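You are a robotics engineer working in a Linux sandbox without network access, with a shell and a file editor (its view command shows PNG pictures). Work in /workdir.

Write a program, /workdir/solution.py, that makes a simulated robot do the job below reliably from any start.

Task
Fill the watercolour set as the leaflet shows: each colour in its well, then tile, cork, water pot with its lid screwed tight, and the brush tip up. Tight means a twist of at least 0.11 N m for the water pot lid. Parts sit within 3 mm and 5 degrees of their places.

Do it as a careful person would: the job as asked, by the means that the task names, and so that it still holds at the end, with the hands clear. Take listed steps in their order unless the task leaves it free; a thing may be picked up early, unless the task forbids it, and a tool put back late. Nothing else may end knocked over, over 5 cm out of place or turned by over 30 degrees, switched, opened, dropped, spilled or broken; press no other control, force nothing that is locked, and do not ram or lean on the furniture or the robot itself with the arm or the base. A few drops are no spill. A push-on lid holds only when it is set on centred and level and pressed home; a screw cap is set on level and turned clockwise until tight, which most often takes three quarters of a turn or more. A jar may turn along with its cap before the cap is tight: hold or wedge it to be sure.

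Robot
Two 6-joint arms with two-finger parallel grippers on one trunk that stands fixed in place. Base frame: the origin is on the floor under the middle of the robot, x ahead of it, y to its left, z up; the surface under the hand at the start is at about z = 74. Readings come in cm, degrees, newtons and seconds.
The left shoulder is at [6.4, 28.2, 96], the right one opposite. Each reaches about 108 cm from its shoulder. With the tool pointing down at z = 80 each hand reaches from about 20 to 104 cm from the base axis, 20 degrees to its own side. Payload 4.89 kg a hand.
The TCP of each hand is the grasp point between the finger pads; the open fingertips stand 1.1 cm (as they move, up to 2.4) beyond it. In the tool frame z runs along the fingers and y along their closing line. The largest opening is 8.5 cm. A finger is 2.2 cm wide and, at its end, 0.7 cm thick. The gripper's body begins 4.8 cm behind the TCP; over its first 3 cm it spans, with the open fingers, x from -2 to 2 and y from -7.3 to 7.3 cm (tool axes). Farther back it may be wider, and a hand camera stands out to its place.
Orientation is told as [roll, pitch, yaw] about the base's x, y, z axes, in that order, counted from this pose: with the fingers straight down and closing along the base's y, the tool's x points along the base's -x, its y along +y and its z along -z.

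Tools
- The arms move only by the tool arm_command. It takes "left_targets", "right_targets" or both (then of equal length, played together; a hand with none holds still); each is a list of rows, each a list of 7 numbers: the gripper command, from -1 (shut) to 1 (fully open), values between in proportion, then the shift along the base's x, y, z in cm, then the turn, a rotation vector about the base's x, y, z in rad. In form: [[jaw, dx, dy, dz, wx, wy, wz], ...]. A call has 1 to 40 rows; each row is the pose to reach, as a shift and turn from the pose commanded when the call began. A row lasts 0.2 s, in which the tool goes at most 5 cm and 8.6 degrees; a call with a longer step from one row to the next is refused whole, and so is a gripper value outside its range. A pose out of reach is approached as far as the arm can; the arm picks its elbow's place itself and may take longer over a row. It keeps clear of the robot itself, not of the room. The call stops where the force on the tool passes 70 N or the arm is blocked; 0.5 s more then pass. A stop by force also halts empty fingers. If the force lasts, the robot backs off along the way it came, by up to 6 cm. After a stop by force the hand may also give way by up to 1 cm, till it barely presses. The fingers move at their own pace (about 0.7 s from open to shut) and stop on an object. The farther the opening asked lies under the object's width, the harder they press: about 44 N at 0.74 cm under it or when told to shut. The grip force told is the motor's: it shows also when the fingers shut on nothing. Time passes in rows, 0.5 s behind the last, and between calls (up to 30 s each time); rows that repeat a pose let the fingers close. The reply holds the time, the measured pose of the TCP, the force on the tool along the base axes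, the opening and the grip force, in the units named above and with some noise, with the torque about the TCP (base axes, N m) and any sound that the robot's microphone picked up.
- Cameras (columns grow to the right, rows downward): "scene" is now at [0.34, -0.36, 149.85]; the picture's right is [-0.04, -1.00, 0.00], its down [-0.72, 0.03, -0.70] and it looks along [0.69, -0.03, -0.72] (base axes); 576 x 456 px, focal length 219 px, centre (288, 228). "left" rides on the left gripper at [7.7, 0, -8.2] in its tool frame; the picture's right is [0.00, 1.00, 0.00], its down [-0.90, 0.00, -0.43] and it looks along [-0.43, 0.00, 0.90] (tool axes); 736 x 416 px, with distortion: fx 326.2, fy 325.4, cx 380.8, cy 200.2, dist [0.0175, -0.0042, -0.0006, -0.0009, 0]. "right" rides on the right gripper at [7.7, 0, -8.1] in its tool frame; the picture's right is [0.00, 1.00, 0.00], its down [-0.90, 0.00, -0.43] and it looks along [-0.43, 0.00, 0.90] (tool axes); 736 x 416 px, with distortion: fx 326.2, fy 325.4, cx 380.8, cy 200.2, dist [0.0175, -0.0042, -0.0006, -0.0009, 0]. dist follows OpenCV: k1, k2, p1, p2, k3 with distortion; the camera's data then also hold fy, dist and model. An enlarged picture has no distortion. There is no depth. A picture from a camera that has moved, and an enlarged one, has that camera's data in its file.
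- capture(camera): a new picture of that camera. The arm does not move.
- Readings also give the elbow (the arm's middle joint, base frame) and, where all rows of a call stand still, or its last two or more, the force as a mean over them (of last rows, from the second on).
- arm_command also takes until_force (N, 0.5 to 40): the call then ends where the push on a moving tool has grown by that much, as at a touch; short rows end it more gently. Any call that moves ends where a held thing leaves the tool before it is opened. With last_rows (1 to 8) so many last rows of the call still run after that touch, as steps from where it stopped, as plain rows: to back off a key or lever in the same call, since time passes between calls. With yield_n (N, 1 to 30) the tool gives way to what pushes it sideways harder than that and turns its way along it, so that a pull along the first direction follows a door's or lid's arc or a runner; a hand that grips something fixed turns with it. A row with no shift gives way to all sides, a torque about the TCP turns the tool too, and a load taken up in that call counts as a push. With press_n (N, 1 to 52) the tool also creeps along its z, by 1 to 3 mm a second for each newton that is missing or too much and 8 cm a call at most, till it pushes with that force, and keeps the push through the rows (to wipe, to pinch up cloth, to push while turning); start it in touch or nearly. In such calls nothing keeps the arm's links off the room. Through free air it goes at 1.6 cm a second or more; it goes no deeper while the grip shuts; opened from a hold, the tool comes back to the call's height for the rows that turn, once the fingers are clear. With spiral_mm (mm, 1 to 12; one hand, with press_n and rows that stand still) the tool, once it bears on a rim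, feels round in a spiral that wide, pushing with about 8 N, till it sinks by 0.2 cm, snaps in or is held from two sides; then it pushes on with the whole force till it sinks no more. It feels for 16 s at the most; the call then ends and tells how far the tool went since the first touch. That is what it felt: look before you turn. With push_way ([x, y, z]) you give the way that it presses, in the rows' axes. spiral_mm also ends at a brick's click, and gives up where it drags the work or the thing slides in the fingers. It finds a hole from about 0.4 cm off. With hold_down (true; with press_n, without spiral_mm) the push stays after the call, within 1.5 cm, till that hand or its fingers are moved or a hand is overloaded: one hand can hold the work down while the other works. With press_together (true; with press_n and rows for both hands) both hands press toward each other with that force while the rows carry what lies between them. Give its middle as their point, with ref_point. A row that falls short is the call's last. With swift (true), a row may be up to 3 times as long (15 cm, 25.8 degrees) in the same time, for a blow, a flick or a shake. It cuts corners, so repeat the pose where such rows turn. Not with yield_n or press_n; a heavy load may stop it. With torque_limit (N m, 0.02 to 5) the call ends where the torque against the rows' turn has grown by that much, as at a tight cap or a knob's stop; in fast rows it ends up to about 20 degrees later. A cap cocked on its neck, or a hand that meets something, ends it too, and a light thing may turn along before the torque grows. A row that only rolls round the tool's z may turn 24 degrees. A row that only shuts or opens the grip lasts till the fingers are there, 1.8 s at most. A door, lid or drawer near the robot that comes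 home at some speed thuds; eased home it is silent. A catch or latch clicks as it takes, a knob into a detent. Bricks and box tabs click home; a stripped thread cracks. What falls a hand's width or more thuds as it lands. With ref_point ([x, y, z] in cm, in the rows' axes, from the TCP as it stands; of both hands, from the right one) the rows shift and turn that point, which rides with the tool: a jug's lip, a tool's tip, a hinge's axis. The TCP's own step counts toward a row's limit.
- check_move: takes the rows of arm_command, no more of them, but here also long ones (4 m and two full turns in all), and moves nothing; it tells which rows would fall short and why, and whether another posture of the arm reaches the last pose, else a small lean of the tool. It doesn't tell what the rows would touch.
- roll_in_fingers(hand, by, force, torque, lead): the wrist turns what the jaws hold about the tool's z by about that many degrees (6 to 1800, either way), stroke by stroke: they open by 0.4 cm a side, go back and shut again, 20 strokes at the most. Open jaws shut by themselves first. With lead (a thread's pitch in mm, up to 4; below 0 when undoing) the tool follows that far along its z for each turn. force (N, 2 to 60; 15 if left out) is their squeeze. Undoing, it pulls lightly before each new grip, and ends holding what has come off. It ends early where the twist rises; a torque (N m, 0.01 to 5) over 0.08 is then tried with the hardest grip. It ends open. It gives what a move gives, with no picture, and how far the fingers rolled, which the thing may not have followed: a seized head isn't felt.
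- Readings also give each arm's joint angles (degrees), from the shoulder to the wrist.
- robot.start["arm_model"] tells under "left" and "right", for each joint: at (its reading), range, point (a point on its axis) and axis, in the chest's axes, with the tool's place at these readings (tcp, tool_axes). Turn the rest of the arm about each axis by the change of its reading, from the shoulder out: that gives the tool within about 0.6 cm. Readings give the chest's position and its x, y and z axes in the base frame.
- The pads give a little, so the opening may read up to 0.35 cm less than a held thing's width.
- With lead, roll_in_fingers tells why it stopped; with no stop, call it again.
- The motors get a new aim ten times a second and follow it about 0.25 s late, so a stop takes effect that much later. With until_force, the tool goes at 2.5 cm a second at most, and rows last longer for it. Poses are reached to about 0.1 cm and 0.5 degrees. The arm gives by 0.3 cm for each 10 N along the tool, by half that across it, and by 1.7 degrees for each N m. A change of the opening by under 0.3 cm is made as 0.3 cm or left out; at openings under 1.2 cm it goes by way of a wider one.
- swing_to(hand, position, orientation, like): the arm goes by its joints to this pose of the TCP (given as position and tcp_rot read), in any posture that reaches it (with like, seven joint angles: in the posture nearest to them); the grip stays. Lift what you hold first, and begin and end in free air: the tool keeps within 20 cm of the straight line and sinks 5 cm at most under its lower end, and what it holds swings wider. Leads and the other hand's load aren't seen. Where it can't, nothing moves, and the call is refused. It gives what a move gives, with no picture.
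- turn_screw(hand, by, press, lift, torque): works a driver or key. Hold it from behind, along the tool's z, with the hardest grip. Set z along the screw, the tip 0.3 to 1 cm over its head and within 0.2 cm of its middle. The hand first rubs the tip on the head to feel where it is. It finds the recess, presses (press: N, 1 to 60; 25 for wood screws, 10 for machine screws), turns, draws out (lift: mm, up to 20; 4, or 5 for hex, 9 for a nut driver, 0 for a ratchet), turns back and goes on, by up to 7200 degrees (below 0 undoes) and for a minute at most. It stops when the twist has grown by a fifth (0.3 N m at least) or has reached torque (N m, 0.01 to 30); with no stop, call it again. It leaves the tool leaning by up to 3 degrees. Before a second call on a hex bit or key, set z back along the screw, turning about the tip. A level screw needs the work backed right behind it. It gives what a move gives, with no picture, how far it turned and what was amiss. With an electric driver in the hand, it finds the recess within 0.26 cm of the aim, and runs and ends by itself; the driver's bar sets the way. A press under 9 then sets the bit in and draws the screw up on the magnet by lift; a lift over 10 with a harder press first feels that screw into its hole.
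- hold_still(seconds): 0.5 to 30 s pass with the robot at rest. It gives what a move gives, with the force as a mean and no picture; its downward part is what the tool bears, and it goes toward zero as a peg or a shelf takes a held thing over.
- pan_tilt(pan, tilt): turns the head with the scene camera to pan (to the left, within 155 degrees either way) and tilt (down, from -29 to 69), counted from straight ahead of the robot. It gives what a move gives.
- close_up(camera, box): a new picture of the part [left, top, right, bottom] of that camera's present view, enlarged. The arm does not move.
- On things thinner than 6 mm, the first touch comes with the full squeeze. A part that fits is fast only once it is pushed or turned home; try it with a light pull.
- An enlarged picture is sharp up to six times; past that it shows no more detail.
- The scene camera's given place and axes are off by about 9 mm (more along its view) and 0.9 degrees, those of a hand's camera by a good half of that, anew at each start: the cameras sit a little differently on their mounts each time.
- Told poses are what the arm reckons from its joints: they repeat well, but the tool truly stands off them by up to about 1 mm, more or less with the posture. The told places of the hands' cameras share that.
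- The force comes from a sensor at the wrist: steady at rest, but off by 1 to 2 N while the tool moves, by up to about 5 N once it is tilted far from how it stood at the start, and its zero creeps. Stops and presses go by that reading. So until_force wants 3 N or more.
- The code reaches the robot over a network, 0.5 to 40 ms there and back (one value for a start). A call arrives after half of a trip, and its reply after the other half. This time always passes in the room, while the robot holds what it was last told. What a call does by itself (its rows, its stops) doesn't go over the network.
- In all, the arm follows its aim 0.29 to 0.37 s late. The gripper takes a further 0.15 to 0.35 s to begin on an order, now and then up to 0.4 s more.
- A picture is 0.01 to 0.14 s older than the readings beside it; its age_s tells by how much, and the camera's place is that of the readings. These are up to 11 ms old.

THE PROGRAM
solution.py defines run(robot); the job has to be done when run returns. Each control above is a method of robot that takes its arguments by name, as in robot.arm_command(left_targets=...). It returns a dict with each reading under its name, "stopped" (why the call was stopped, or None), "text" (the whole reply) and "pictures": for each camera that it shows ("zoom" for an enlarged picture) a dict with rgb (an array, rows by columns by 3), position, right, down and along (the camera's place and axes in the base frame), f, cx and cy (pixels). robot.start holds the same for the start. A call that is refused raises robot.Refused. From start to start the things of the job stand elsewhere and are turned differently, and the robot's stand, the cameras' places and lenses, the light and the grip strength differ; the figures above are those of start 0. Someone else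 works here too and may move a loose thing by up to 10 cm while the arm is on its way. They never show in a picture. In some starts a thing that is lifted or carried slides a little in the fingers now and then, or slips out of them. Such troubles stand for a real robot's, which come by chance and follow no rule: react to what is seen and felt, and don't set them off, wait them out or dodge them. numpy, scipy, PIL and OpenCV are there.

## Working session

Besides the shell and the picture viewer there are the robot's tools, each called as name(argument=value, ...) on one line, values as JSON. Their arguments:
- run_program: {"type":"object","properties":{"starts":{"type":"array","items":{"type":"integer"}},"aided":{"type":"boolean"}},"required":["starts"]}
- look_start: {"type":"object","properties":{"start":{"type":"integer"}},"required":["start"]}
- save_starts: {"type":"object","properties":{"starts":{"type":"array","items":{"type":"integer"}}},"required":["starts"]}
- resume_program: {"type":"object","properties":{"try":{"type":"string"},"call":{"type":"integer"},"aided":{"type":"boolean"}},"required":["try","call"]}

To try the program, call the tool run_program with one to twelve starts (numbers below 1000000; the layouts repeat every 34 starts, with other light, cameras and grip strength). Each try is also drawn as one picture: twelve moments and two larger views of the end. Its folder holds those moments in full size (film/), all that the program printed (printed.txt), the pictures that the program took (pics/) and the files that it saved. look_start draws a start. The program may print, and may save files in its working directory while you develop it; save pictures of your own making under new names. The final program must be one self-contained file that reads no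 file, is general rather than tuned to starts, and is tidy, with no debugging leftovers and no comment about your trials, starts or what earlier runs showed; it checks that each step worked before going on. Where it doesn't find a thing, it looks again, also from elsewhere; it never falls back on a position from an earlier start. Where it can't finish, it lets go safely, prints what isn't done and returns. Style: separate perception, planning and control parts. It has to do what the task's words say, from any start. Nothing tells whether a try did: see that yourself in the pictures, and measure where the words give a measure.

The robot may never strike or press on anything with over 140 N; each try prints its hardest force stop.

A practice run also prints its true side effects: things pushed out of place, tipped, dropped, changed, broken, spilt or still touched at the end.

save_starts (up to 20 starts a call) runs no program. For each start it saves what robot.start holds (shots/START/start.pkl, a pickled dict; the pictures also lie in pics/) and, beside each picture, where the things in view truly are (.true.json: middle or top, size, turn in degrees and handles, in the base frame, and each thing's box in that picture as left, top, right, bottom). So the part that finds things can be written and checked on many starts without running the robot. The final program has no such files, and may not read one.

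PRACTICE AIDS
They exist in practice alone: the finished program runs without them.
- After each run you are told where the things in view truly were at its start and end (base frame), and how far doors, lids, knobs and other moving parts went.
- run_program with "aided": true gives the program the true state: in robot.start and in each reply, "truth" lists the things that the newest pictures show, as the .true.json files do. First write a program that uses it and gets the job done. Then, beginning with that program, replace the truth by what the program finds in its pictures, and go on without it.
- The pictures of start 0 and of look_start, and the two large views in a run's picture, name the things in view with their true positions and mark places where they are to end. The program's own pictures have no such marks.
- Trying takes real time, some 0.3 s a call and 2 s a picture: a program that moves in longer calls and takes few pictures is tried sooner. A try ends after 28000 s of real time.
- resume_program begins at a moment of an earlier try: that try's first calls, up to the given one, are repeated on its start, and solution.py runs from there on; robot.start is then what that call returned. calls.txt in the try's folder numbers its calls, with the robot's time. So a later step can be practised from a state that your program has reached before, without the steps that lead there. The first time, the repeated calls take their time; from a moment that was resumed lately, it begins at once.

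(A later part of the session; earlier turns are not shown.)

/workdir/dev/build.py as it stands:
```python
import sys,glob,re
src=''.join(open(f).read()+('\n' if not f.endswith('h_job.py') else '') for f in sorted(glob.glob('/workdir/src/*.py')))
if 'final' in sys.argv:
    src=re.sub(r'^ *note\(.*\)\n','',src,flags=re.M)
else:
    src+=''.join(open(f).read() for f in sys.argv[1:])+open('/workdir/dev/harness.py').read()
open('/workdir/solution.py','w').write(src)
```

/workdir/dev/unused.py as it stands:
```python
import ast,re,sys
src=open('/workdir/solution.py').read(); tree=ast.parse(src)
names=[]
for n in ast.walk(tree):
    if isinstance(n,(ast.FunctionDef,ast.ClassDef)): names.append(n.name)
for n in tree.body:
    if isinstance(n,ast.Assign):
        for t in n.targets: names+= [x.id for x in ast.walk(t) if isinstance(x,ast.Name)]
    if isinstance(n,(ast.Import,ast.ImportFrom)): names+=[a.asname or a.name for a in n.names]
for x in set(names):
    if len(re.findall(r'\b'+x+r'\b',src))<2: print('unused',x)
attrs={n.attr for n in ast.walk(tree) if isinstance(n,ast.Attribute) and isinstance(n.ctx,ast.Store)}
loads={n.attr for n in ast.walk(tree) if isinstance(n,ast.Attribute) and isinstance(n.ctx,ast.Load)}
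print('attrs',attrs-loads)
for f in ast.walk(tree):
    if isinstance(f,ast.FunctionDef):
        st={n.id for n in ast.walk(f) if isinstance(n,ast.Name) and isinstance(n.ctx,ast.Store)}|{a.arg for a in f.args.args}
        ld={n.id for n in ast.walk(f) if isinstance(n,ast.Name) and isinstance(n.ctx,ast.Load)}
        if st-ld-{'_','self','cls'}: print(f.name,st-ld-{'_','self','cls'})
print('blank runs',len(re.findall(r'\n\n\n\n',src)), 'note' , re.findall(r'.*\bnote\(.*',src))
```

```bash
cd /workdir && sed -n 301,618p src/h_job.py
```

```text
        stop = self.planner.resting_stop(load, ups)
        if stop is None:
            raise Setback("there is no room to set the part down")
        note("stop", stop)
        self.travel(load.side, load.tool_for(shifted(stop, 1.5 * Z)))
        self.measure_load(rig.look(load.side))
        rig.move(load.side, [load.tool_for(shifted(stop, -0.3 * Z))], stride=0.15, settle=1, until_force=4.0)
        self.let_go(1.2)

    def put_aside(self):
        """Sets the held part down on free ground, or failing that on whatever is under it."""
        rig, load = self.rig, self.load
        up = up_axis(self.held_pose())
        try:
            rig.lift(load.side, 1.5)
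            self.set_down([X] if load.shape is BRUSH else [Z] if up[2] > 0 else [Z, up])
        except Setback as setback:
            print(f"{load.name}: {setback}")
        if self.holding():
            rig.move(load.side, [shifted(rig.aims[load.side], -15 * Z)], stride=0.4, until_force=4.0)
            self.let_go(1.2)

    # Putting a part into its place

    def measure_holder(self, view):
        place = self.place
        screens = [box.grown(0.25) for thing in place.things for box in thing.boxes()
                   if not thing.seated_as and np.linalg.norm(thing.pose[:3, 3] - place.holder[:3, 3]) < 28]
        fit = follow_slab(place.filled_holder(), place.holder, view, screens)
        note("holder", fit.supports, step_between(place.holder, fit.pose))
        if fit.support < 0.5:
            raise Setback("the holder isn't where it was")
        place.move_holder(fit.pose)

    def sight(self):
        """Measures the held part and its place in one picture."""
        load, place = self.load, self.place
        view = self.rig.look(load.side)
        if not self.measure_load(view):
            raise Setback("the part doesn't show in the fingers")
        self.measure_holder(view)
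        if load.name == "lid":
            pot = place.seated("pot")
            screens = [box.grown(0.15) for box in load.thing.boxes()] + place.screens_around(pot)
            fit = fit_pose(POT, pot.pose, [view], 0.15, leeway(0.1, 0.2, spin=1.0, rise=0.02), screens)
            note("pot", fit.supports, step_between(pot.pose, fit.pose))
            if fit.support < 0.4:
                raise Setback("the pot isn't where it was")
            pot.pose = fit.pose

    def tool_over_seat(self, spin, height):
        return self.load.tool_for(shifted(self.place.seat(self.load.name) @ spin, height * Z))

    def line_up(self, spin):
        """Holds the part over its seat, till a picture shows it nearly in line."""
        height = depth_of(self.load.name) + 1.0
        for _ in range(3):
            goal = self.tool_over_seat(spin, height)
            if gap_between(self.rig.tool(self.load.side), goal)[0] > 2.5:
                self.travel(self.load.side, goal)
            elif self.rig.move(self.load.side, [goal], stride=0.6):
                raise Setback("the part can't be lined up")
            self.sight()
            distance, angle = gap_between(goal, self.tool_over_seat(spin, height))
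            if distance < 0.2 and angle < 2.0:
                return

    def lower(self, spin):
        """Lowers the part by touch and tells whether it went in. On the rim it is pushed, then felt round with.

        The long tile can pitch between the pads and go down at one end alone, so it is felt round with sooner.
        """
        rig, side, depth = self.rig, self.load.side, depth_of(self.load.name)
        seated, rim = self.tool_over_seat(spin, 0), min(0.6 * depth, 0.7)

        def higher_than(height):
            self.check_hold()
            return rig.tool(side)[2, 3] - seated[2, 3] > height

        way = [shifted(seated, height * Z) for height in (depth + 0.6, -0.3)]
        rig.move(side, way, stride=0.12, settle=1, until_force=4.0)
        note("down", rig.force(side), step_between(seated, rig.tool(side)))
        for limit, search in ((rim, {}), (0.3 if self.load.shape is TILE else rim, {"spiral_mm": 3.0})):
            if higher_than(limit):
                rig.move(side, [], settle=15, press_n=8.0, push_way=[0.0, 0.0, -1.0], **search)
                note("spiral", search, rig.force(side), step_between(seated, rig.tool(side)))
        return not higher_than(rim)

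    def insert(self):
        """Puts the held part into its place, or the lid over the neck."""
        spin = self.planner.seat_for(self.load)
        if spin is None:
            raise Setback("the grip doesn't suit the place")
        for _ in range(3):
            self.line_up(spin)
            if self.lower(spin):
                return
            if self.place.on_neck(self.load.name, self.held_pose()):
                raise Setback("the lid sticks on the neck")
            self.rig.lift(self.load.side, 0.8)
        raise Setback("the part doesn't go into its place")

    def check_seat(self, thing, name, side):
        """Looks whether a part that was let go of sits in its place."""
        place, view = self.place, self.rig.look(side)
        self.measure_holder(view)
        seat = nearest_likeness(thing.shape, place.seat(name), thing.pose)
        screens = place.screens_around(thing)
        held = fit_pose(thing.shape, seat, [view], 0.15, leeway(0.1, 0.3, spin=1.5, rise=0.03), screens)
        free = fit_pose(thing.shape, seat, [view], 0.5, leeway(0.4, 8.0), screens)
        fit = free if free.support > held.support + 0.15 else held
        thing.pose = nearest_likeness(thing.shape, fit.pose, seat)
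        note("seated", name, held.support, free.support, step_between(seat, held.pose), step_between(seat, free.pose))
        if fit.support < 0.6 or not place.sits(thing, name):
            raise Setback("the part doesn't sit in its place")
        thing.seated_as = name

    # The lid

    def turn_lid(self, degrees, pace, **options):
        """Turns the tool clockwise about the lid's middle."""
        side = self.load.side
        centre = pose_of((self.rig.aims[side] @ self.load.in_hand)[:3, 3])
        count = max(1, int(abs(degrees) / pace))
        turns = [centre @ pose_of(rotation=turn(Z, -angle)) @ inverse(centre)
                 for angle in np.linspace(0, degrees, count + 1)[1:]]
        return self.rig.follow(side, [motion @ self.rig.aims[side] for motion in turns + turns[-1:]], **options)

    def tips_over_pot(self):
        """How high the fingertips are over the pot's shoulder. Rubbing on it would feel like a tight lid."""
        return self.rig.tool(self.load.side)[2, 3] - fingertip(self.load.width) - self.place.seat("lid")[2, 3]

    def regrip_lid(self):
        """Opens the fingers, turns the wrist back and takes the lid again, centred and well clear of the pot."""
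        rig, load = self.rig, self.load
        side, linkage = load.side, rig.linkages[load.side]
        lid = self.held_pose()
        position = np.r_[lid[:2, 3], self.place.seat("lid")[2, 3] + LID_REGRIP + fingertip(load.width)]
        rig.set_jaws(side, load.width + 1.2)
        rig.lift(side, 0.8)
        rig.move(side, [linkage.with_spin(position, -Z, -LID_STROKE)])
        rig.set_jaws(side, load.width - SQUEEZE)
        self.check_hold()
        load.in_hand = inverse(rig.tool(side)) @ lid

    def tighten(self, zero):
        """Turns the lid on a degree at a time and tells whether it comes to bear the twist.

        The hand presses the holder down meanwhile, as hard as its grip can pass on.
        """
        rig, side, twists = self.rig, self.load.side, [0.0] * 3
        press = float(np.clip(0.35 * rig.readings[side + "_grasp_force"], LID_PRESS, 3 * LID_PRESS))
        for _ in range(18):
            self.turn_lid(1.0, 1.0, press_n=press)
            twists.append(rig.twist(side) - zero)
            note("twist", twists[-1], self.rig.force(side), self.rig.tool(side), self.tips_over_pot())
            if self.tips_over_pot() < 0.2:
                break
            if twists[-1] > 1.9 * LID_TWIST or np.mean(twists[-3:]) > 1.6 * LID_TWIST:
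                note("held twist", twists[-3:])
                return True
        return False

    def screw_lid(self):
        """Lets the lid settle level on the neck, then turns it clockwise under a light push till it is tight."""
        rig, side, zero = self.rig, self.load.side, None
        for _ in range(24):
            room = LID_STROKE - rig.linkages[side].spin(rig.tool(side))
            if zero is None or room < 20 or self.tips_over_pot() < 0.35:
                self.regrip_lid()
                zero = rig.twist(side)
            else:
                snug = self.turn_lid(min(room - 12, 115), 3.0, press_n=LID_PRESS, torque_limit=0.8 * LID_TWIST)
                if snug and self.tighten(zero):
                    return
            note("stroke", rig.tool(side), rig.force(side), rig.twist(side) - zero, self.tips_over_pot())
            self.check_hold()
        raise Setback("the lid doesn't get tight")

    def check_lid(self, thing):
        """Looks from the side, with the head camera, whether the lid is all the way down on the pot."""
        place = self.place
        self.park()
        view = self.rig.look_at("scene", HOLDER.body.moved(place.holder).grown(3.0), most=6.0)
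        holder = follow_slab(place.filled_holder(), place.holder, view, [thing.shape.body.moved(thing.pose).grown(0.5)])
        fit, height = fit_on_pot(view, holder.pose @ inverse(place.holder) @ place.seated("pot").pose)
        note("lid height", holder.support, fit.support, height)
        thing.pose = shifted(place.seat("lid"), height * Z)
        if fit.support < 0.6 or abs(height) > 0.2:
            raise Setback("the lid isn't screwed home")
        thing.seated_as = "lid"

    # The whole job

    def choose(self, name):
        """Finds and measures the named part: the thing, its next move and the pictures. None if it isn't ready yet."""
        place, planner = self.place, self.planner
        self.search([name])
        thing = place.naming().get(name)
        if thing is None:
            raise Setback("the part isn't in sight")
        transfer = planner.transfer(thing, name, self.working)
        side, tool = (transfer.side, transfer.tool) if transfer else planner.nearest_arm(thing)
        views = self.inspect(thing, side, tool)
        if views is None:
            raise Setback("the part isn't where it was seen")
        if place.naming().get(name) is not thing:
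            return None
        rival = place.rival(name)
        if rival:
            note("PRINT rival", rival)
            self.inspect(rival, *planner.nearest_arm(rival))
            return None
        if thing.misfit(name) > 25 + 5 * thing.doubts:
            place.refute(thing)
            raise Setback("the pan doesn't show that paint")
        if name != "lid" and place.sits(thing, name):
            thing.seated_as = name
            return None
        transfer = planner.transfer(thing, name, side)
        drag = planner.drag(thing) if transfer is None or place.misses_at(thing) > 1 else None
        if drag:
            self.draw_out(thing, drag)
            return None
        if transfer is None:
            place.shunned.clear()
            raise Setback("no grip on the part is free")
        note("transfer", name, transfer.side, transfer.cost, transfer.opening, transfer.grip.width, transfer.tool, transfer.up, transfer.grip.skew)
        return thing, transfer, views

    def advance(self, name):
        """Brings the named part one move nearer to its place."""
        choice = self.choose(name)
        if choice is None:
            return
        thing, transfer, views = choice
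        try:
            self.grasp(thing, name, transfer, views)
        except Setback:
            self.place.shunned.append(transfer.tool)
            raise
        if not self.place.on_neck(name, thing.pose):
            if self.rig.lift(transfer.side, 1.5):
                raise Setback("the part didn't come up")
            if transfer.up is not None:
                self.set_down([transfer.up])
                return
            self.insert()
        if name == "lid":
            self.screw_lid()
            self.let_go(RELEASE)
            self.check_lid(thing)
        else:
            self.let_go(RELEASE)
            self.check_seat(thing, name, transfer.side)

    def clear_hands(self):
        """Sets down what is still held and draws the hand back."""
        rig, load = self.rig, self.load
        if self.holding():
            if self.place.on_neck(load.name, self.held_pose()):
                self.let_go(1.2)
            else:
                self.put_aside()
        if self.load:
            self.place.things.remove(load.thing)
            self.load, rig.held_width[load.side] = None, None
            rig.set_jaws(load.side, load.width + RELEASE)
        if self.working:
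            rig.draw_back(self.working, 2.0)

    def retire(self):
        """Lets go of what is held and takes the hand out of the way, as far as the robot can."""
        for step in (self.clear_hands, self.park):
            try:
                step()
            except Setback as setback:
                print(f"While letting go: {setback}")

    def undone(self):
        return [name for name in STEPS if not (self.place and self.place.seated(name))]

    def prepare(self):
        for _ in range(3):
            try:
                return self.start()
            except Setback as setback:
                print(f"{setback}; starting again")
        raise Setback("the set can't be made out")

    def fill(self):
        """Always works on the first step that isn't done, and looks over the whole set at the end."""
        self.prepare()
        tries = dict.fromkeys(STEPS, 0)
        while self.undone():
            name = self.undone()[0]
            tries[name] += 1
            if tries[name] > ATTEMPTS:
                raise Setback(f"{name} doesn't get into its place")
            try:
                self.advance(name)
                if not self.undone():
                    self.survey()
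            except Setback as setback:
                print(f"{name}: {setback}; looking again")
                self.setbacks += 1
                self.clear_hands()
                self.survey()


def run(robot):
    job = Job(robot)
    try:
        job.fill()
    except Setback as setback:
        print(f"Giving up: {setback}")
        job.retire()
    print("Not done: " + ", ".join(job.undone()) if job.undone() else "The set is filled.")
```

```bash
cd /workdir && python3 dev/build.py final && python3 dev/unused.py; awk 'length>120' solution.py | wc -l; grep -nE "open\(|pickle|json|imwrite|imread|np\.load|np\.save|note\(|truth|import " solution.py; wc -l solution.py; cp solution.py dev/solution_055.txt; md5sum solution.py
```

```text
attrs set()
blank runs 0 note []
0
9:import functools
10:import itertools
12:import cv2
13:import numpy as np
14:from scipy.optimize import least_squares, linear_sum_assignment
15:from scipy.spatial.transform import Rotation
2510 solution.py
00b0c62c8dd341b116909d4d69a7595c  solution.py
```

run_program(starts=[4047,4048,4049,4050,4051,4052,4053,4054,4055,4056,4057,4058])

```text
start 4047: the program ran to its end; ended at 678 s after 361 calls; force stops 0; side effects: none; picture: runs/055_start4047/film.png
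truly, at the start (base frame, cm): pan holder middle [79.6, -12.0, 76.0], turned -90.0 degrees; yellow paint pan middle [59.3, -23.6, 74.8], turned 144.0 degrees; orange paint pan middle [83.3, 22.2, 75.7], turned -116.0 degrees; red paint pan middle [82.7, -44.0, 75.7], turned -128.0 degrees; pink paint pan middle [66.1, -14.2, 75.3], turned 21.0 degrees; purple paint pan middle [59.8, -37.0, 74.8], turned 145.0 degrees; blue paint pan middle [72.8, 27.1, 75.7], turned -87.0 degrees; teal paint pan middle [94.2, 1.1, 75.7], turned 95.0 degrees; green paint pan middle [61.1, -30.7, 74.8], turned -91.0 degrees; brown paint pan middle [83.2, 30.5, 74.8], turned -127.0 degrees; beige paint pan middle [92.3, -53.2, 75.2], turned -94.0 degrees; grey paint pan middle [85.4, -30.4, 75.7], turned 8.0 degrees; black paint pan middle [72.6, 13.2, 75.7], turned 114.0 degrees; mixing tile middle [96.9, 21.5, 75.7], turned -110.0 degrees; cork dabbing block middle [89.2, 8.4, 76.0], turned 175.0 degrees; square water pot middle [84.2, -53.9, 76.5], turned -92.0 degrees
truly, at the end (base frame, cm): pan holder middle [79.6, -12.0, 76.0], turned -90.0 degrees; yellow paint pan middle [86.0, -1.0, 77.2], turned 90.0 degrees; orange paint pan middle [86.0, -5.4, 77.2], turned -90.0 degrees; red paint pan middle [86.1, -9.7, 77.2], turned -90.0 degrees; pink paint pan middle [86.0, -14.2, 77.2], turned -90.0 degrees; purple paint pan middle [86.0, -18.5, 77.2], turned 90.0 degrees; blue paint pan middle [86.0, -23.0, 77.2], turned -90.0 degrees; teal paint pan middle [80.4, -0.9, 77.2], turned 90.0 degrees; green paint pan middle [80.4, -5.4, 77.2], turned -90.0 degrees; brown paint pan middle [80.4, -9.8, 77.2], turned -90.0 degrees; beige paint pan middle [80.4, -14.1, 77.2], turned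 -90.0 degrees; grey paint pan middle [80.4, -18.5, 77.2], turned 90.0 degrees; black paint pan middle [80.4, -22.9, 77.2], turned 90.0 degrees; mixing tile middle [74.0, -3.8, 77.2], turned 90.0 degrees; cork dabbing block middle [74.0, -12.1, 77.5], turned 90.0 degrees; square water pot middle [74.0, -18.6, 78.4], turned -91.0 degrees
pink: the part isn't where it was measured; looking again
The set is filled.

start 4048: the program ran to its end; ended at 728 s after 386 calls; force stops 0; side effects: none; picture: runs/055_start4048/film.png
truly, at the start (base frame, cm): pan holder middle [74.6, -17.0, 76.0], turned -90.0 degrees; yellow paint pan middle [61.5, -30.8, 75.3], turned -8.0 degrees; orange paint pan middle [86.0, 7.3, 75.7], turned -112.0 degrees; red paint pan middle [92.8, -51.9, 75.7], turned 73.0 degrees; pink paint pan middle [61.8, 7.0, 75.4], turned -78.0 degrees; purple paint pan middle [64.0, -44.8, 75.7], turned 46.0 degrees; blue paint pan middle [61.3, 14.0, 75.3], turned -98.0 degrees; teal paint pan middle [81.3, 1.4, 75.7], turned 15.0 degrees; green paint pan middle [51.2, -38.8, 74.8], turned 130.0 degrees; brown paint pan middle [94.9, 8.7, 75.2], turned -175.0 degrees; beige paint pan middle [85.8, -59.3, 74.8], turned -72.0 degrees; grey paint pan middle [88.7, -35.6, 75.7], turned -132.0 degrees; black paint pan middle [72.4, 24.4, 75.3], turned 57.0 degrees; mixing tile middle [89.7, 16.7, 75.7], turned 173.0 degrees; cork dabbing block middle [89.9, -5.8, 76.0], turned 48.0 degrees; square water pot middle [76.9, -59.2, 76.6], turned -32.0 degrees
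truly, at the end (base frame, cm): pan holder middle [74.7, -17.0, 76.0], turned -90.0 degrees; yellow paint pan middle [81.0, -6.0, 77.2], turned 90.0 degrees; orange paint pan middle [81.1, -10.4, 77.2], turned -90.0 degrees; red paint pan middle [81.0, -14.8, 77.2], turned 90.0 degrees; pink paint pan middle [81.0, -19.2, 77.2], turned -90.0 degrees; purple paint pan middle [81.0, -23.6, 77.2], turned 90.0 degrees; blue paint pan middle [81.0, -28.0, 77.2], turned -90.0 degrees; teal paint pan middle [75.5, -6.0, 77.2], turned -90.0 degrees; green paint pan middle [75.4, -10.4, 77.2], turned 90.0 degrees; brown paint pan middle [75.4, -14.8, 77.2], turned 90.0 degrees; beige paint pan middle [75.5, -19.2, 77.2], turned -90.0 degrees; grey paint pan middle [75.4, -23.6, 77.2], turned -90.0 degrees; black paint pan middle [75.5, -28.0, 77.2], turned -90.0 degrees; mixing tile middle [69.0, -8.8, 77.2], turned 90.0 degrees; cork dabbing block middle [69.0, -17.2, 77.5], turned 90.0 degrees; square water pot middle [69.1, -23.6, 78.4], turned -1.0 degrees
brown: the hand didn't arrive (stopped in row 13 (right hand): the held thing left the tool; the commanded pose is now the measured one); looking again
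The set is filled.

start 4049: the program ran to its end; ended at 689 s after 354 calls; force stops 0; side effects: none; picture: runs/055_start4049/film.png
truly, at the start (base frame, cm): pan holder middle [74.6, -17.0, 76.0], turned -90.0 degrees; yellow paint pan middle [52.6, -51.0, 74.8], turned -52.0 degrees; orange paint pan middle [76.1, 21.4, 75.7], turned 90.0 degrees; red paint pan middle [86.2, -58.2, 75.2], turned 96.0 degrees; pink paint pan middle [54.5, -7.5, 74.8], turned -169.0 degrees; purple paint pan middle [64.9, -52.7, 75.7], turned -36.0 degrees; blue paint pan middle [57.8, 12.1, 74.8], turned 43.0 degrees; teal paint pan middle [81.3, 5.8, 75.7], turned -105.0 degrees; green paint pan middle [61.2, -39.7, 75.2], turned 178.0 degrees; brown paint pan middle [86.7, 22.1, 75.7], turned -142.0 degrees; beige paint pan middle [77.6, -59.6, 74.8], turned 88.0 degrees; grey paint pan middle [84.0, -35.2, 75.7], turned 143.0 degrees; black paint pan middle [68.2, 14.6, 75.7], turned 86.0 degrees; mixing tile middle [94.8, 13.8, 75.5], turned 105.0 degrees; cork dabbing block middle [88.5, 3.0, 76.0], turned 142.0 degrees; square water pot middle [76.9, -50.7, 76.9], turned -79.0 degrees
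truly, at the end (base frame, cm): pan holder middle [74.7, -17.0, 76.0], turned -90.0 degrees; yellow paint pan middle [81.1, -6.0, 77.2], turned -90.0 degrees; orange paint pan middle [81.1, -10.4, 77.2], turned 90.0 degrees; red paint pan middle [81.1, -14.8, 77.2], turned -90.0 degrees; pink paint pan middle [81.1, -19.2, 77.2], turned 90.0 degrees; purple paint pan middle [81.1, -23.5, 77.2], turned -90.0 degrees; blue paint pan middle [81.1, -28.0, 77.2], turned 90.0 degrees; teal paint pan middle [75.5, -6.0, 77.2], turned -90.0 degrees; green paint pan middle [75.4, -10.3, 77.2], turned -90.0 degrees; brown paint pan middle [75.5, -14.8, 77.2], turned -90.0 degrees; beige paint pan middle [75.5, -19.1, 77.2], turned 90.0 degrees; grey paint pan middle [75.4, -23.5, 77.2], turned 90.0 degrees; black paint pan middle [75.5, -27.9, 77.2], turned 90.0 degrees; mixing tile middle [69.1, -8.8, 77.2], turned 90.0 degrees; cork dabbing block middle [69.1, -17.1, 77.5], turned 90.0 degrees; square water pot middle [69.1, -23.6, 78.4], turned -91.0 degrees
The set is filled.

start 4050: the program ran to its end; ended at 658 s after 343 calls; force stops 0; side effects: none; picture: runs/055_start4050/film.png
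truly, at the start (base frame, cm): pan holder middle [79.6, -12.0, 76.0], turned -90.0 degrees; yellow paint pan middle [74.4, -43.7, 75.7], turned -136.0 degrees; orange paint pan middle [99.4, 14.7, 75.4], turned 134.0 degrees; red paint pan middle [90.8, -50.6, 75.7], turned -90.0 degrees; pink paint pan middle [72.6, 8.0, 75.7], turned -94.0 degrees; purple paint pan middle [71.0, -49.3, 75.7], turned 94.0 degrees; blue paint pan middle [68.7, 26.8, 75.7], turned 156.0 degrees; teal paint pan middle [80.6, 8.0, 75.7], turned -94.0 degrees; green paint pan middle [57.2, -25.9, 74.8], turned -15.0 degrees; brown paint pan middle [84.5, 14.1, 75.7], turned 108.0 degrees; beige paint pan middle [80.5, -50.4, 75.7], turned -128.0 degrees; grey paint pan middle [93.0, -27.6, 75.7], turned -135.0 degrees; black paint pan middle [58.8, 13.7, 74.8], turned 166.0 degrees; mixing tile middle [93.3, 26.4, 75.7], turned -102.0 degrees; cork dabbing block middle [94.4, -1.2, 76.0], turned -55.0 degrees; square water pot middle [88.1, -37.3, 76.9], turned 26.0 degrees
truly, at the end (base frame, cm): pan holder middle [79.6, -11.9, 76.0], turned -90.0 degrees; yellow paint pan middle [86.1, -0.9, 77.2], turned -90.0 degrees; orange paint pan middle [86.1, -5.4, 77.2], turned 90.0 degrees; red paint pan middle [86.1, -9.7, 77.2], turned -90.0 degrees; pink paint pan middle [86.0, -14.1, 77.2], turned -90.0 degrees; purple paint pan middle [86.0, -18.5, 77.2], turned 90.0 degrees; blue paint pan middle [86.0, -22.9, 77.2], turned 90.0 degrees; teal paint pan middle [80.4, -1.0, 77.2], turned -90.0 degrees; green paint pan middle [80.4, -5.4, 77.2], turned 90.0 degrees; brown paint pan middle [80.4, -9.8, 77.2], turned 90.0 degrees; beige paint pan middle [80.4, -14.1, 77.2], turned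 -90.0 degrees; grey paint pan middle [80.4, -18.5, 77.2], turned -90.0 degrees; black paint pan middle [80.4, -22.9, 77.2], turned 90.0 degrees; mixing tile middle [74.0, -3.7, 77.2], turned 90.0 degrees; cork dabbing block middle [74.0, -12.1, 77.5], turned -90.0 degrees; square water pot middle [74.0, -18.5, 78.4], turned -1.0 degrees
The set is filled.

start 4051: the program ran to its end; ended at 758 s after 379 calls; force stops 0; side effects: none; picture: runs/055_start4051/film.png
truly, at the start (base frame, cm): pan holder middle [79.6, -12.0, 76.0], turned -90.0 degrees; yellow paint pan middle [58.0, -38.0, 74.8], turned 83.0 degrees; orange paint pan middle [82.2, 25.2, 75.7], turned -131.0 degrees; red paint pan middle [91.7, -53.4, 75.3], turned 30.0 degrees; pink paint pan middle [61.6, -8.1, 74.8], turned -3.0 degrees; purple paint pan middle [58.1, -29.0, 74.8], turned -174.0 degrees; blue paint pan middle [66.2, 17.3, 74.8], turned -180.0 degrees; teal paint pan middle [80.6, 8.0, 75.7], turned -94.0 degrees; green paint pan middle [71.6, -43.1, 75.7], turned 39.0 degrees; brown paint pan middle [89.2, 20.9, 75.7], turned -9.0 degrees; beige paint pan middle [78.6, -51.7, 75.7], turned -173.0 degrees; grey paint pan middle [84.8, -30.6, 75.7], turned 53.0 degrees; black paint pan middle [74.1, 26.2, 75.7], turned -18.0 degrees; mixing tile middle [92.0, 11.7, 75.7], turned -129.0 degrees; cork dabbing block middle [96.6, 2.5, 76.0], turned -13.0 degrees; square water pot middle [100.5, -48.6, 76.6], turned 169.0 degrees
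truly, at the end (base frame, cm): pan holder middle [79.2, -12.1, 76.0], turned -89.0 degrees; yellow paint pan middle [85.4, -1.0, 77.2], turned 91.0 degrees; orange paint pan middle [85.5, -5.4, 77.2], turned -89.0 degrees; red paint pan middle [85.6, -9.8, 77.2], turned 92.0 degrees; pink paint pan middle [85.7, -14.1, 77.2], turned -89.0 degrees; purple paint pan middle [85.8, -18.6, 77.2], turned -88.0 degrees; blue paint pan middle [85.9, -22.9, 77.2], turned -88.0 degrees; teal paint pan middle [79.9, -1.1, 77.2], turned -89.0 degrees; green paint pan middle [79.9, -5.5, 77.2], turned 91.0 degrees; brown paint pan middle [80.0, -9.9, 77.2], turned -89.0 degrees; beige paint pan middle [80.1, -14.3, 77.2], turned -88.0 degrees; grey paint pan middle [80.2, -18.7, 77.2], turned 91.0 degrees; black paint pan middle [80.3, -23.1, 77.2], turned -89.0 degrees; mixing tile middle [73.4, -4.1, 77.2], turned 91.0 degrees; cork dabbing block middle [73.6, -12.4, 77.5], turned -89.0 degrees; square water pot middle [73.8, -18.8, 78.4], turned 180.0 degrees
The set is filled.

start 4052: the program ran to its end; ended at 692 s after 364 calls; force stops 0; side effects: none; picture: runs/055_start4052/film.png
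truly, at the start (base frame, cm): pan holder middle [69.6, -17.0, 76.0], turned -90.0 degrees; yellow paint pan middle [51.6, -49.8, 74.8], turned -76.0 degrees; orange paint pan middle [74.1, 9.1, 75.7], turned -97.0 degrees; red paint pan middle [78.0, -47.3, 75.7], turned 30.0 degrees; pink paint pan middle [52.0, -12.6, 74.8], turned -130.0 degrees; purple paint pan middle [56.1, -43.5, 75.3], turned -93.0 degrees; blue paint pan middle [50.0, 9.6, 74.8], turned -68.0 degrees; teal paint pan middle [75.0, 4.1, 75.7], turned 106.0 degrees; green paint pan middle [62.6, -39.9, 75.7], turned -40.0 degrees; brown paint pan middle [78.0, 21.9, 75.7], turned -77.0 degrees; beige paint pan middle [72.8, -46.7, 75.7], turned 179.0 degrees; grey paint pan middle [82.9, -6.2, 75.7], turned 124.0 degrees; black paint pan middle [68.1, 12.0, 75.7], turned 125.0 degrees; mixing tile middle [84.7, 13.4, 75.7], turned -15.0 degrees; cork dabbing block middle [84.2, 1.4, 76.0], turned 6.0 degrees; square water pot middle [81.1, -54.4, 76.9], turned -105.0 degrees
truly, at the end (base frame, cm): pan holder middle [69.6, -17.0, 76.0], turned -90.0 degrees; yellow paint pan middle [76.0, -6.1, 77.2], turned -90.0 degrees; orange paint pan middle [76.0, -10.4, 77.2], turned -90.0 degrees; red paint pan middle [76.0, -14.9, 77.2], turned 90.0 degrees; pink paint pan middle [76.0, -19.2, 77.2], turned -90.0 degrees; purple paint pan middle [76.0, -23.6, 77.2], turned -90.0 degrees; blue paint pan middle [76.0, -28.1, 77.2], turned -90.0 degrees; teal paint pan middle [70.4, -6.0, 77.2], turned 90.0 degrees; green paint pan middle [70.3, -10.5, 77.2], turned -90.0 degrees; brown paint pan middle [70.4, -14.8, 77.2], turned -90.0 degrees; beige paint pan middle [70.4, -19.2, 77.2],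 turned -90.0 degrees; grey paint pan middle [70.4, -23.7, 77.2], turned 90.0 degrees; black paint pan middle [70.4, -28.0, 77.2], turned 90.0 degrees; mixing tile middle [64.0, -8.8, 77.2], turned -90.0 degrees; cork dabbing block middle [64.0, -17.2, 77.5], turned -90.0 degrees; square water pot middle [64.0, -23.6, 78.4], turned -91.0 degrees
The set is filled.

start 4053: the program ran to its end; ended at 765 s after 406 calls; force stops 0; side effects: none; picture: runs/055_start4053/film.png
truly, at the start (base frame, cm): pan holder middle [74.6, -12.0, 76.0], turned -90.0 degrees; yellow paint pan middle [51.1, -26.7, 74.8], turned -130.0 degrees; orange paint pan middle [89.8, 14.2, 75.7], turned -160.0 degrees; red paint pan middle [83.4, -37.8, 75.7], turned -25.0 degrees; pink paint pan middle [61.8, 12.0, 75.4], turned 155.0 degrees; purple paint pan middle [61.1, -44.5, 75.3], turned 25.0 degrees; blue paint pan middle [65.9, 25.9, 75.7], turned -59.0 degrees; teal paint pan middle [77.0, 9.9, 75.7], turned 159.0 degrees; green paint pan middle [69.6, -44.0, 75.7], turned 93.0 degrees; brown paint pan middle [94.6, 20.4, 75.4], turned -52.0 degrees; beige paint pan middle [61.0, -53.1, 74.8], turned 9.0 degrees; grey paint pan middle [91.4, -31.5, 75.7], turned -20.0 degrees; black paint pan middle [61.4, 19.4, 75.2], turned -176.0 degrees; mixing tile middle [87.1, 26.0, 75.7], turned -101.0 degrees; cork dabbing block middle [88.9, 3.4, 76.0], turned 111.0 degrees; square water pot middle [94.4, -41.7, 76.8], turned 149.0 degrees
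truly, at the end (base frame, cm): pan holder middle [74.6, -12.0, 76.0], turned -90.0 degrees; yellow paint pan middle [81.0, -1.0, 77.2], turned -90.0 degrees; orange paint pan middle [81.0, -5.4, 77.2], turned -90.0 degrees; red paint pan middle [81.0, -9.8, 77.2], turned -90.0 degrees; pink paint pan middle [81.1, -14.2, 77.2], turned 90.0 degrees; purple paint pan middle [81.0, -18.6, 77.2], turned 90.0 degrees; blue paint pan middle [81.0, -23.0, 77.2], turned -90.0 degrees; teal paint pan middle [75.4, -1.0, 77.2], turned 90.0 degrees; green paint pan middle [75.4, -5.5, 77.2], turned 90.0 degrees; brown paint pan middle [75.4, -9.8, 77.2], turned 90.0 degrees; beige paint pan middle [75.4, -14.2, 77.2], turned 90.0 degrees; grey paint pan middle [75.5, -18.6, 77.2], turned -90.0 degrees; black paint pan middle [75.4, -23.0, 77.2], turned 90.0 degrees; mixing tile middle [69.1, -3.8, 77.2], turned 90.0 degrees; cork dabbing block middle [69.0, -12.2, 77.5], turned 90.0 degrees; square water pot middle [69.0, -18.6, 78.4], turned 179.0 degrees
red: the part isn't where it was measured; looking again
The set is filled.

start 4054: the program ran to its end; ended at 773 s after 426 calls; force stops 0; side effects: none; picture: runs/055_start4054/film.png
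truly, at the start (base frame, cm): pan holder middle [74.6, -17.0, 76.0], turned -90.0 degrees; yellow paint pan middle [60.7, -54.0, 75.3], turned -3.0 degrees; orange paint pan middle [94.7, 11.2, 75.4], turned -145.0 degrees; pink paint pan middle [56.3, -6.5, 74.8], turned -123.0 degrees; purple paint pan middle [55.1, -37.1, 74.8], turned -26.0 degrees; blue paint pan middle [64.9, 17.0, 75.7], turned 62.0 degrees; teal paint pan middle [91.0, 0.9, 75.7], turned 20.0 degrees; green paint pan middle [64.1, -37.7, 75.7], turned 59.0 degrees; brown paint pan middle [79.5, 9.7, 75.7], turned -101.0 degrees; beige paint pan middle [83.6, -51.3, 75.7], turned 6.0 degrees; grey paint pan middle [75.6, -37.0, 75.7], turned -91.0 degrees; black paint pan middle [67.6, 10.5, 75.7], turned -95.0 degrees; mixing tile middle [80.3, 17.9, 75.7], turned 96.0 degrees; cork dabbing block middle [90.2, -6.2, 76.0], turned 62.0 degrees; square water pot middle [76.6, -50.4, 76.9], turned -162.0 degrees; pocket brush middle [89.9, -17.7, 76.4], turned 0.0 degrees
truly, at the end (base frame, cm): pan holder middle [74.5, -17.0, 76.0], turned -90.0 degrees; yellow paint pan middle [81.0, -6.0, 77.2], turned -90.0 degrees; orange paint pan middle [80.9, -10.4, 77.2], turned -90.0 degrees; red paint pan middle [80.9, -14.8, 77.2], turned -90.0 degrees; pink paint pan middle [81.0, -19.2, 77.2], turned -91.0 degrees; purple paint pan middle [80.9, -23.6, 77.2], turned -90.0 degrees; blue paint pan middle [80.9, -28.0, 77.2], turned 90.0 degrees; teal paint pan middle [75.4, -6.0, 77.2], turned 90.0 degrees; green paint pan middle [75.3, -10.4, 77.2], turned 90.0 degrees; brown paint pan middle [75.3, -14.8, 77.2], turned -90.0 degrees; beige paint pan middle [75.4, -19.2, 77.2], turned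 90.0 degrees; grey paint pan middle [75.3, -23.6, 77.2], turned -90.0 degrees; black paint pan middle [75.3, -28.0, 77.2], turned -90.0 degrees; mixing tile middle [69.0, -8.7, 77.2], turned 90.0 degrees; cork dabbing block middle [68.9, -17.2, 77.5], turned 90.0 degrees; square water pot middle [68.9, -23.6, 78.4], turned 179.0 degrees
red: the hand didn't arrive (stopped in row 18 (right hand): the held thing left the tool; the commanded pose is now the measured one); looking again
green: the hand didn't arrive (stopped in row 10 (right hand): the held thing left the tool; the commanded pose is now the measured one); looking again
The set is filled.

start 4055: the program ran to its end; ended at 678 s after 354 calls; force stops 0; side effects: none; picture: runs/055_start4055/film.png
truly, at the start (base frame, cm): pan holder middle [69.6, -12.0, 76.0], turned -90.0 degrees; yellow paint pan middle [57.7, -49.5, 75.7], turned -169.0 degrees; orange paint pan middle [69.8, 21.3, 75.7], turned -50.0 degrees; red paint pan middle [74.2, -42.5, 75.7], turned -163.0 degrees; pink paint pan middle [55.8, -4.7, 75.3], turned 42.0 degrees; purple paint pan middle [51.5, -26.7, 74.8], turned 21.0 degrees; blue paint pan middle [55.5, 21.5, 75.3], turned 177.0 degrees; teal paint pan middle [70.5, 5.8, 75.7], turned 176.0 degrees; green paint pan middle [62.0, -30.4, 75.7], turned 150.0 degrees; brown paint pan middle [89.8, 22.2, 75.3], turned 93.0 degrees; beige paint pan middle [76.4, -49.0, 75.7], turned -99.0 degrees; grey paint pan middle [83.8, -27.3, 75.7], turned -90.0 degrees; black paint pan middle [51.8, 17.2, 74.8], turned 48.0 degrees; mixing tile middle [82.3, 13.0, 75.7], turned -122.0 degrees; cork dabbing block middle [85.5, -0.4, 76.0], turned -119.0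 degrees; square water pot middle [83.3, -50.4, 76.9], turned -141.0 degrees
truly, at the end (base frame, cm): pan holder middle [69.5, -12.1, 76.0], turned -91.0 degrees; yellow paint pan middle [76.1, -1.2, 77.2], turned -91.0 degrees; orange paint pan middle [76.0, -5.6, 77.2], turned -91.0 degrees; red paint pan middle [75.9, -10.0, 77.2], turned -91.0 degrees; pink paint pan middle [75.9, -14.4, 77.2], turned 89.0 degrees; purple paint pan middle [75.8, -18.7, 77.2], turned 89.0 degrees; blue paint pan middle [75.7, -23.1, 77.2], turned -91.0 degrees; teal paint pan middle [70.5, -1.1, 77.2], turned 89.0 degrees; green paint pan middle [70.4, -5.5, 77.2], turned 89.0 degrees; brown paint pan middle [70.3, -9.9, 77.2], turned 89.0 degrees; beige paint pan middle [70.2, -14.3, 77.2], turned -91.0 degrees; grey paint pan middle [70.2, -18.7, 77.2], turned -91.0 degrees; black paint pan middle [70.1, -23.1, 77.2], turned 89.0 degrees; mixing tile middle [64.0, -3.8, 77.2], turned 89.0 degrees; cork dabbing block middle [63.8, -12.1, 77.5], turned -91.0 degrees; square water pot middle [63.7, -18.6, 78.4], turned -92.0 degrees
The set is filled.

start 4056: the program ran to its end; ended at 692 s after 362 calls; force stops 0; side effects: none; picture: runs/055_start4056/film.png
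truly, at the start (base frame, cm): pan holder middle [79.6, -17.0, 76.0], turned -90.0 degrees; yellow paint pan middle [68.8, -46.7, 75.7], turned 141.0 degrees; orange paint pan middle [84.5, 24.7, 75.3], turned 34.0 degrees; red paint pan middle [81.6, -53.1, 75.7], turned 95.0 degrees; pink paint pan middle [57.6, -12.2, 74.8], turned -111.0 degrees; purple paint pan middle [69.7, -40.1, 75.7], turned -44.0 degrees; blue paint pan middle [66.3, 21.9, 75.3], turned -76.0 degrees; teal paint pan middle [84.1, 1.9, 75.7], turned 135.0 degrees; green paint pan middle [52.0, -33.9, 74.8], turned -29.0 degrees; brown paint pan middle [100.0, 7.6, 75.2], turned 3.0 degrees; beige paint pan middle [99.3, -44.8, 75.5], turned -90.0 degrees; grey paint pan middle [80.6, -37.0, 75.7], turned -91.0 degrees; black paint pan middle [69.9, 9.5, 75.7], turned -36.0 degrees; mixing tile middle [90.9, 18.6, 75.7], turned 84.0 degrees; cork dabbing block middle [90.3, 4.7, 76.0], turned 173.0 degrees; square water pot middle [98.5, -51.2, 76.9], turned -93.0 degrees
truly, at the end (base frame, cm): pan holder middle [79.7, -17.0, 76.0], turned -90.0 degrees; yellow paint pan middle [86.1, -6.0, 77.2], turned 90.0 degrees; orange paint pan middle [86.1, -10.3, 77.2], turned -90.0 degrees; red paint pan middle [86.1, -14.8, 77.2], turned 90.0 degrees; pink paint pan middle [86.1, -19.2, 77.2], turned -90.0 degrees; purple paint pan middle [86.1, -23.6, 77.2], turned -90.0 degrees; blue paint pan middle [86.1, -27.9, 77.2], turned -90.0 degrees; teal paint pan middle [80.5, -5.9, 77.2], turned 89.0 degrees; green paint pan middle [80.5, -10.3, 77.2], turned -90.0 degrees; brown paint pan middle [80.5, -14.7, 77.2], turned -90.0 degrees; beige paint pan middle [80.5, -19.2, 77.2], turned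 -90.0 degrees; grey paint pan middle [80.5, -23.6, 77.2], turned -90.0 degrees; black paint pan middle [80.5, -27.9, 77.2], turned -90.0 degrees; mixing tile middle [74.1, -8.8, 77.2], turned 90.0 degrees; cork dabbing block middle [74.1, -17.1, 77.5], turned 90.0 degrees; square water pot middle [74.1, -23.6, 78.4], turned -91.0 degrees
The set is filled.

start 4057: the program ran to its end; ended at 675 s after 361 calls; force stops 0; side effects: none; picture: runs/055_start4057/film.png
truly, at the start (base frame, cm): pan holder middle [59.6, -12.0, 76.0], turned -90.0 degrees; yellow paint pan middle [46.2, -45.4, 75.3], turned -59.0 degrees; orange paint pan middle [80.2, 16.8, 75.3], turned 42.0 degrees; red paint pan middle [54.8, -54.7, 74.8], turned -6.0 degrees; pink paint pan middle [41.7, 0.5, 74.8], turned -109.0 degrees; purple paint pan middle [53.2, -36.3, 75.7], turned 80.0 degrees; blue paint pan middle [54.7, 26.2, 75.7], turned 43.0 degrees; teal paint pan middle [60.6, 8.0, 75.7], turned -94.0 degrees; green paint pan middle [40.1, -24.6, 74.8], turned -165.0 degrees; brown paint pan middle [68.2, 15.4, 75.7], turned 137.0 degrees; beige paint pan middle [77.8, -50.0, 75.7], turned 98.0 degrees; grey paint pan middle [60.6, -32.0, 75.7], turned -91.0 degrees; black paint pan middle [46.3, 22.9, 75.2], turned 3.0 degrees; mixing tile middle [71.3, 29.3, 75.5], turned 96.0 degrees; cork dabbing block middle [68.4, 7.2, 76.0], turned -158.0 degrees; square water pot middle [75.3, -42.9, 76.9], turned 110.0 degrees
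truly, at the end (base frame, cm): pan holder middle [59.6, -12.0, 76.0], turned -90.0 degrees; yellow paint pan middle [66.1, -1.0, 77.2], turned -90.0 degrees; orange paint pan middle [66.0, -5.4, 77.2], turned 91.0 degrees; red paint pan middle [66.0, -9.8, 77.2], turned 90.0 degrees; pink paint pan middle [66.1, -14.2, 77.2], turned -90.0 degrees; purple paint pan middle [66.1, -18.6, 77.2], turned 90.0 degrees; blue paint pan middle [66.1, -23.0, 77.2], turned -90.0 degrees; teal paint pan middle [60.5, -1.1, 77.2], turned -90.0 degrees; green paint pan middle [60.4, -5.4, 77.2], turned -90.0 degrees; brown paint pan middle [60.4, -9.8, 77.2], turned 90.0 degrees; beige paint pan middle [60.5, -14.2, 77.2], turned 90.0 degrees; grey paint pan middle [60.4, -18.6, 77.2], turned -90.0 degrees; black paint pan middle [60.5, -23.0, 77.2], turned -90.0 degrees; mixing tile middle [54.0, -3.8, 77.2], turned 90.0 degrees; cork dabbing block middle [54.0, -12.2, 77.5], turned -90.0 degrees; square water pot middle [54.1, -18.6, 78.4], turned 90.0 degrees
blue: the part isn't where it was measured; looking again
The set is filled.

start 4058: the program ran to its end; ended at 775 s after 411 calls; force stops 0; side effects: none; picture: runs/055_start4058/film.png
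truly, at the start (base frame, cm): pan holder middle [79.6, -22.0, 76.0], turned -90.0 degrees; yellow paint pan middle [66.2, -59.3, 75.3], turned -104.0 degrees; orange paint pan middle [88.8, 18.4, 75.6], turned -32.0 degrees; red paint pan middle [94.8, -62.3, 75.6], turned -162.0 degrees; pink paint pan middle [60.5, -16.9, 74.8], turned -81.0 degrees; purple paint pan middle [73.6, -55.8, 75.7], turned -83.0 degrees; blue paint pan middle [75.0, 20.1, 75.3], turned -96.0 degrees; teal paint pan middle [95.5, -13.3, 75.7], turned -104.0 degrees; green paint pan middle [66.6, -49.2, 75.4], turned 75.0 degrees; brown paint pan middle [86.8, 8.3, 75.7], turned -86.0 degrees; beige paint pan middle [86.0, -59.3, 75.7], turned 45.0 degrees; grey paint pan middle [83.4, -40.0, 75.7], turned -97.0 degrees; black paint pan middle [70.3, 4.1, 75.7], turned 153.0 degrees; mixing tile middle [96.3, 9.0, 75.7], turned -174.0 degrees; cork dabbing block middle [89.5, 1.4, 76.0], turned 84.0 degrees; square water pot middle [90.0, -51.6, 76.9], turned 169.0 degrees
truly, at the end (base frame, cm): pan holder middle [79.6, -22.0, 76.0], turned -90.0 degrees; yellow paint pan middle [86.0, -11.0, 77.2], turned -90.0 degrees; orange paint pan middle [86.0, -15.4, 77.2], turned -90.0 degrees; red paint pan middle [86.0, -19.8, 77.2], turned -90.0 degrees; pink paint pan middle [86.0, -24.1, 77.2], turned -90.0 degrees; purple paint pan middle [86.0, -28.6, 77.2], turned -90.0 degrees; blue paint pan middle [86.0, -33.0, 77.2], turned 90.0 degrees; teal paint pan middle [80.4, -11.0, 77.2], turned -90.0 degrees; green paint pan middle [80.5, -15.3, 77.2], turned 90.0 degrees; brown paint pan middle [80.4, -19.8, 77.2], turned -91.0 degrees; beige paint pan middle [80.4, -24.2, 77.2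], turned 90.0 degrees; grey paint pan middle [80.4, -28.5, 77.2], turned -90.0 degrees; black paint pan middle [80.4, -33.0, 77.2], turned 90.0 degrees; mixing tile middle [74.1, -13.8, 77.2], turned 90.0 degrees; cork dabbing block middle [74.0, -22.2, 77.5], turned 90.0 degrees; square water pot middle [74.0, -28.6, 78.4], turned 179.0 degrees
blue: the part isn't where it was seen; looking again
blue: the part isn't where it was seen; looking again
The set is filled.
```

```bash
cd /workdir; python3 dev/ends.py 055; python3 dev/lidh.py 055
```

```text
055 4047:+0.5mm(0.96) 4048:+0.6mm(0.98) 4049:+0.5mm(0.96) 4050:+0.8mm(0.96) 4051:+0.6mm(0.99) 4052:+0.2mm(0.96) 4053:+0.7mm(0.99) 4054:+0.2mm(0.98) 4055:+0.5mm(0.99) 4056:+0.3mm(0.94) 4057:+0.4mm(0.99) 4058:+0.3mm(0.96)
```

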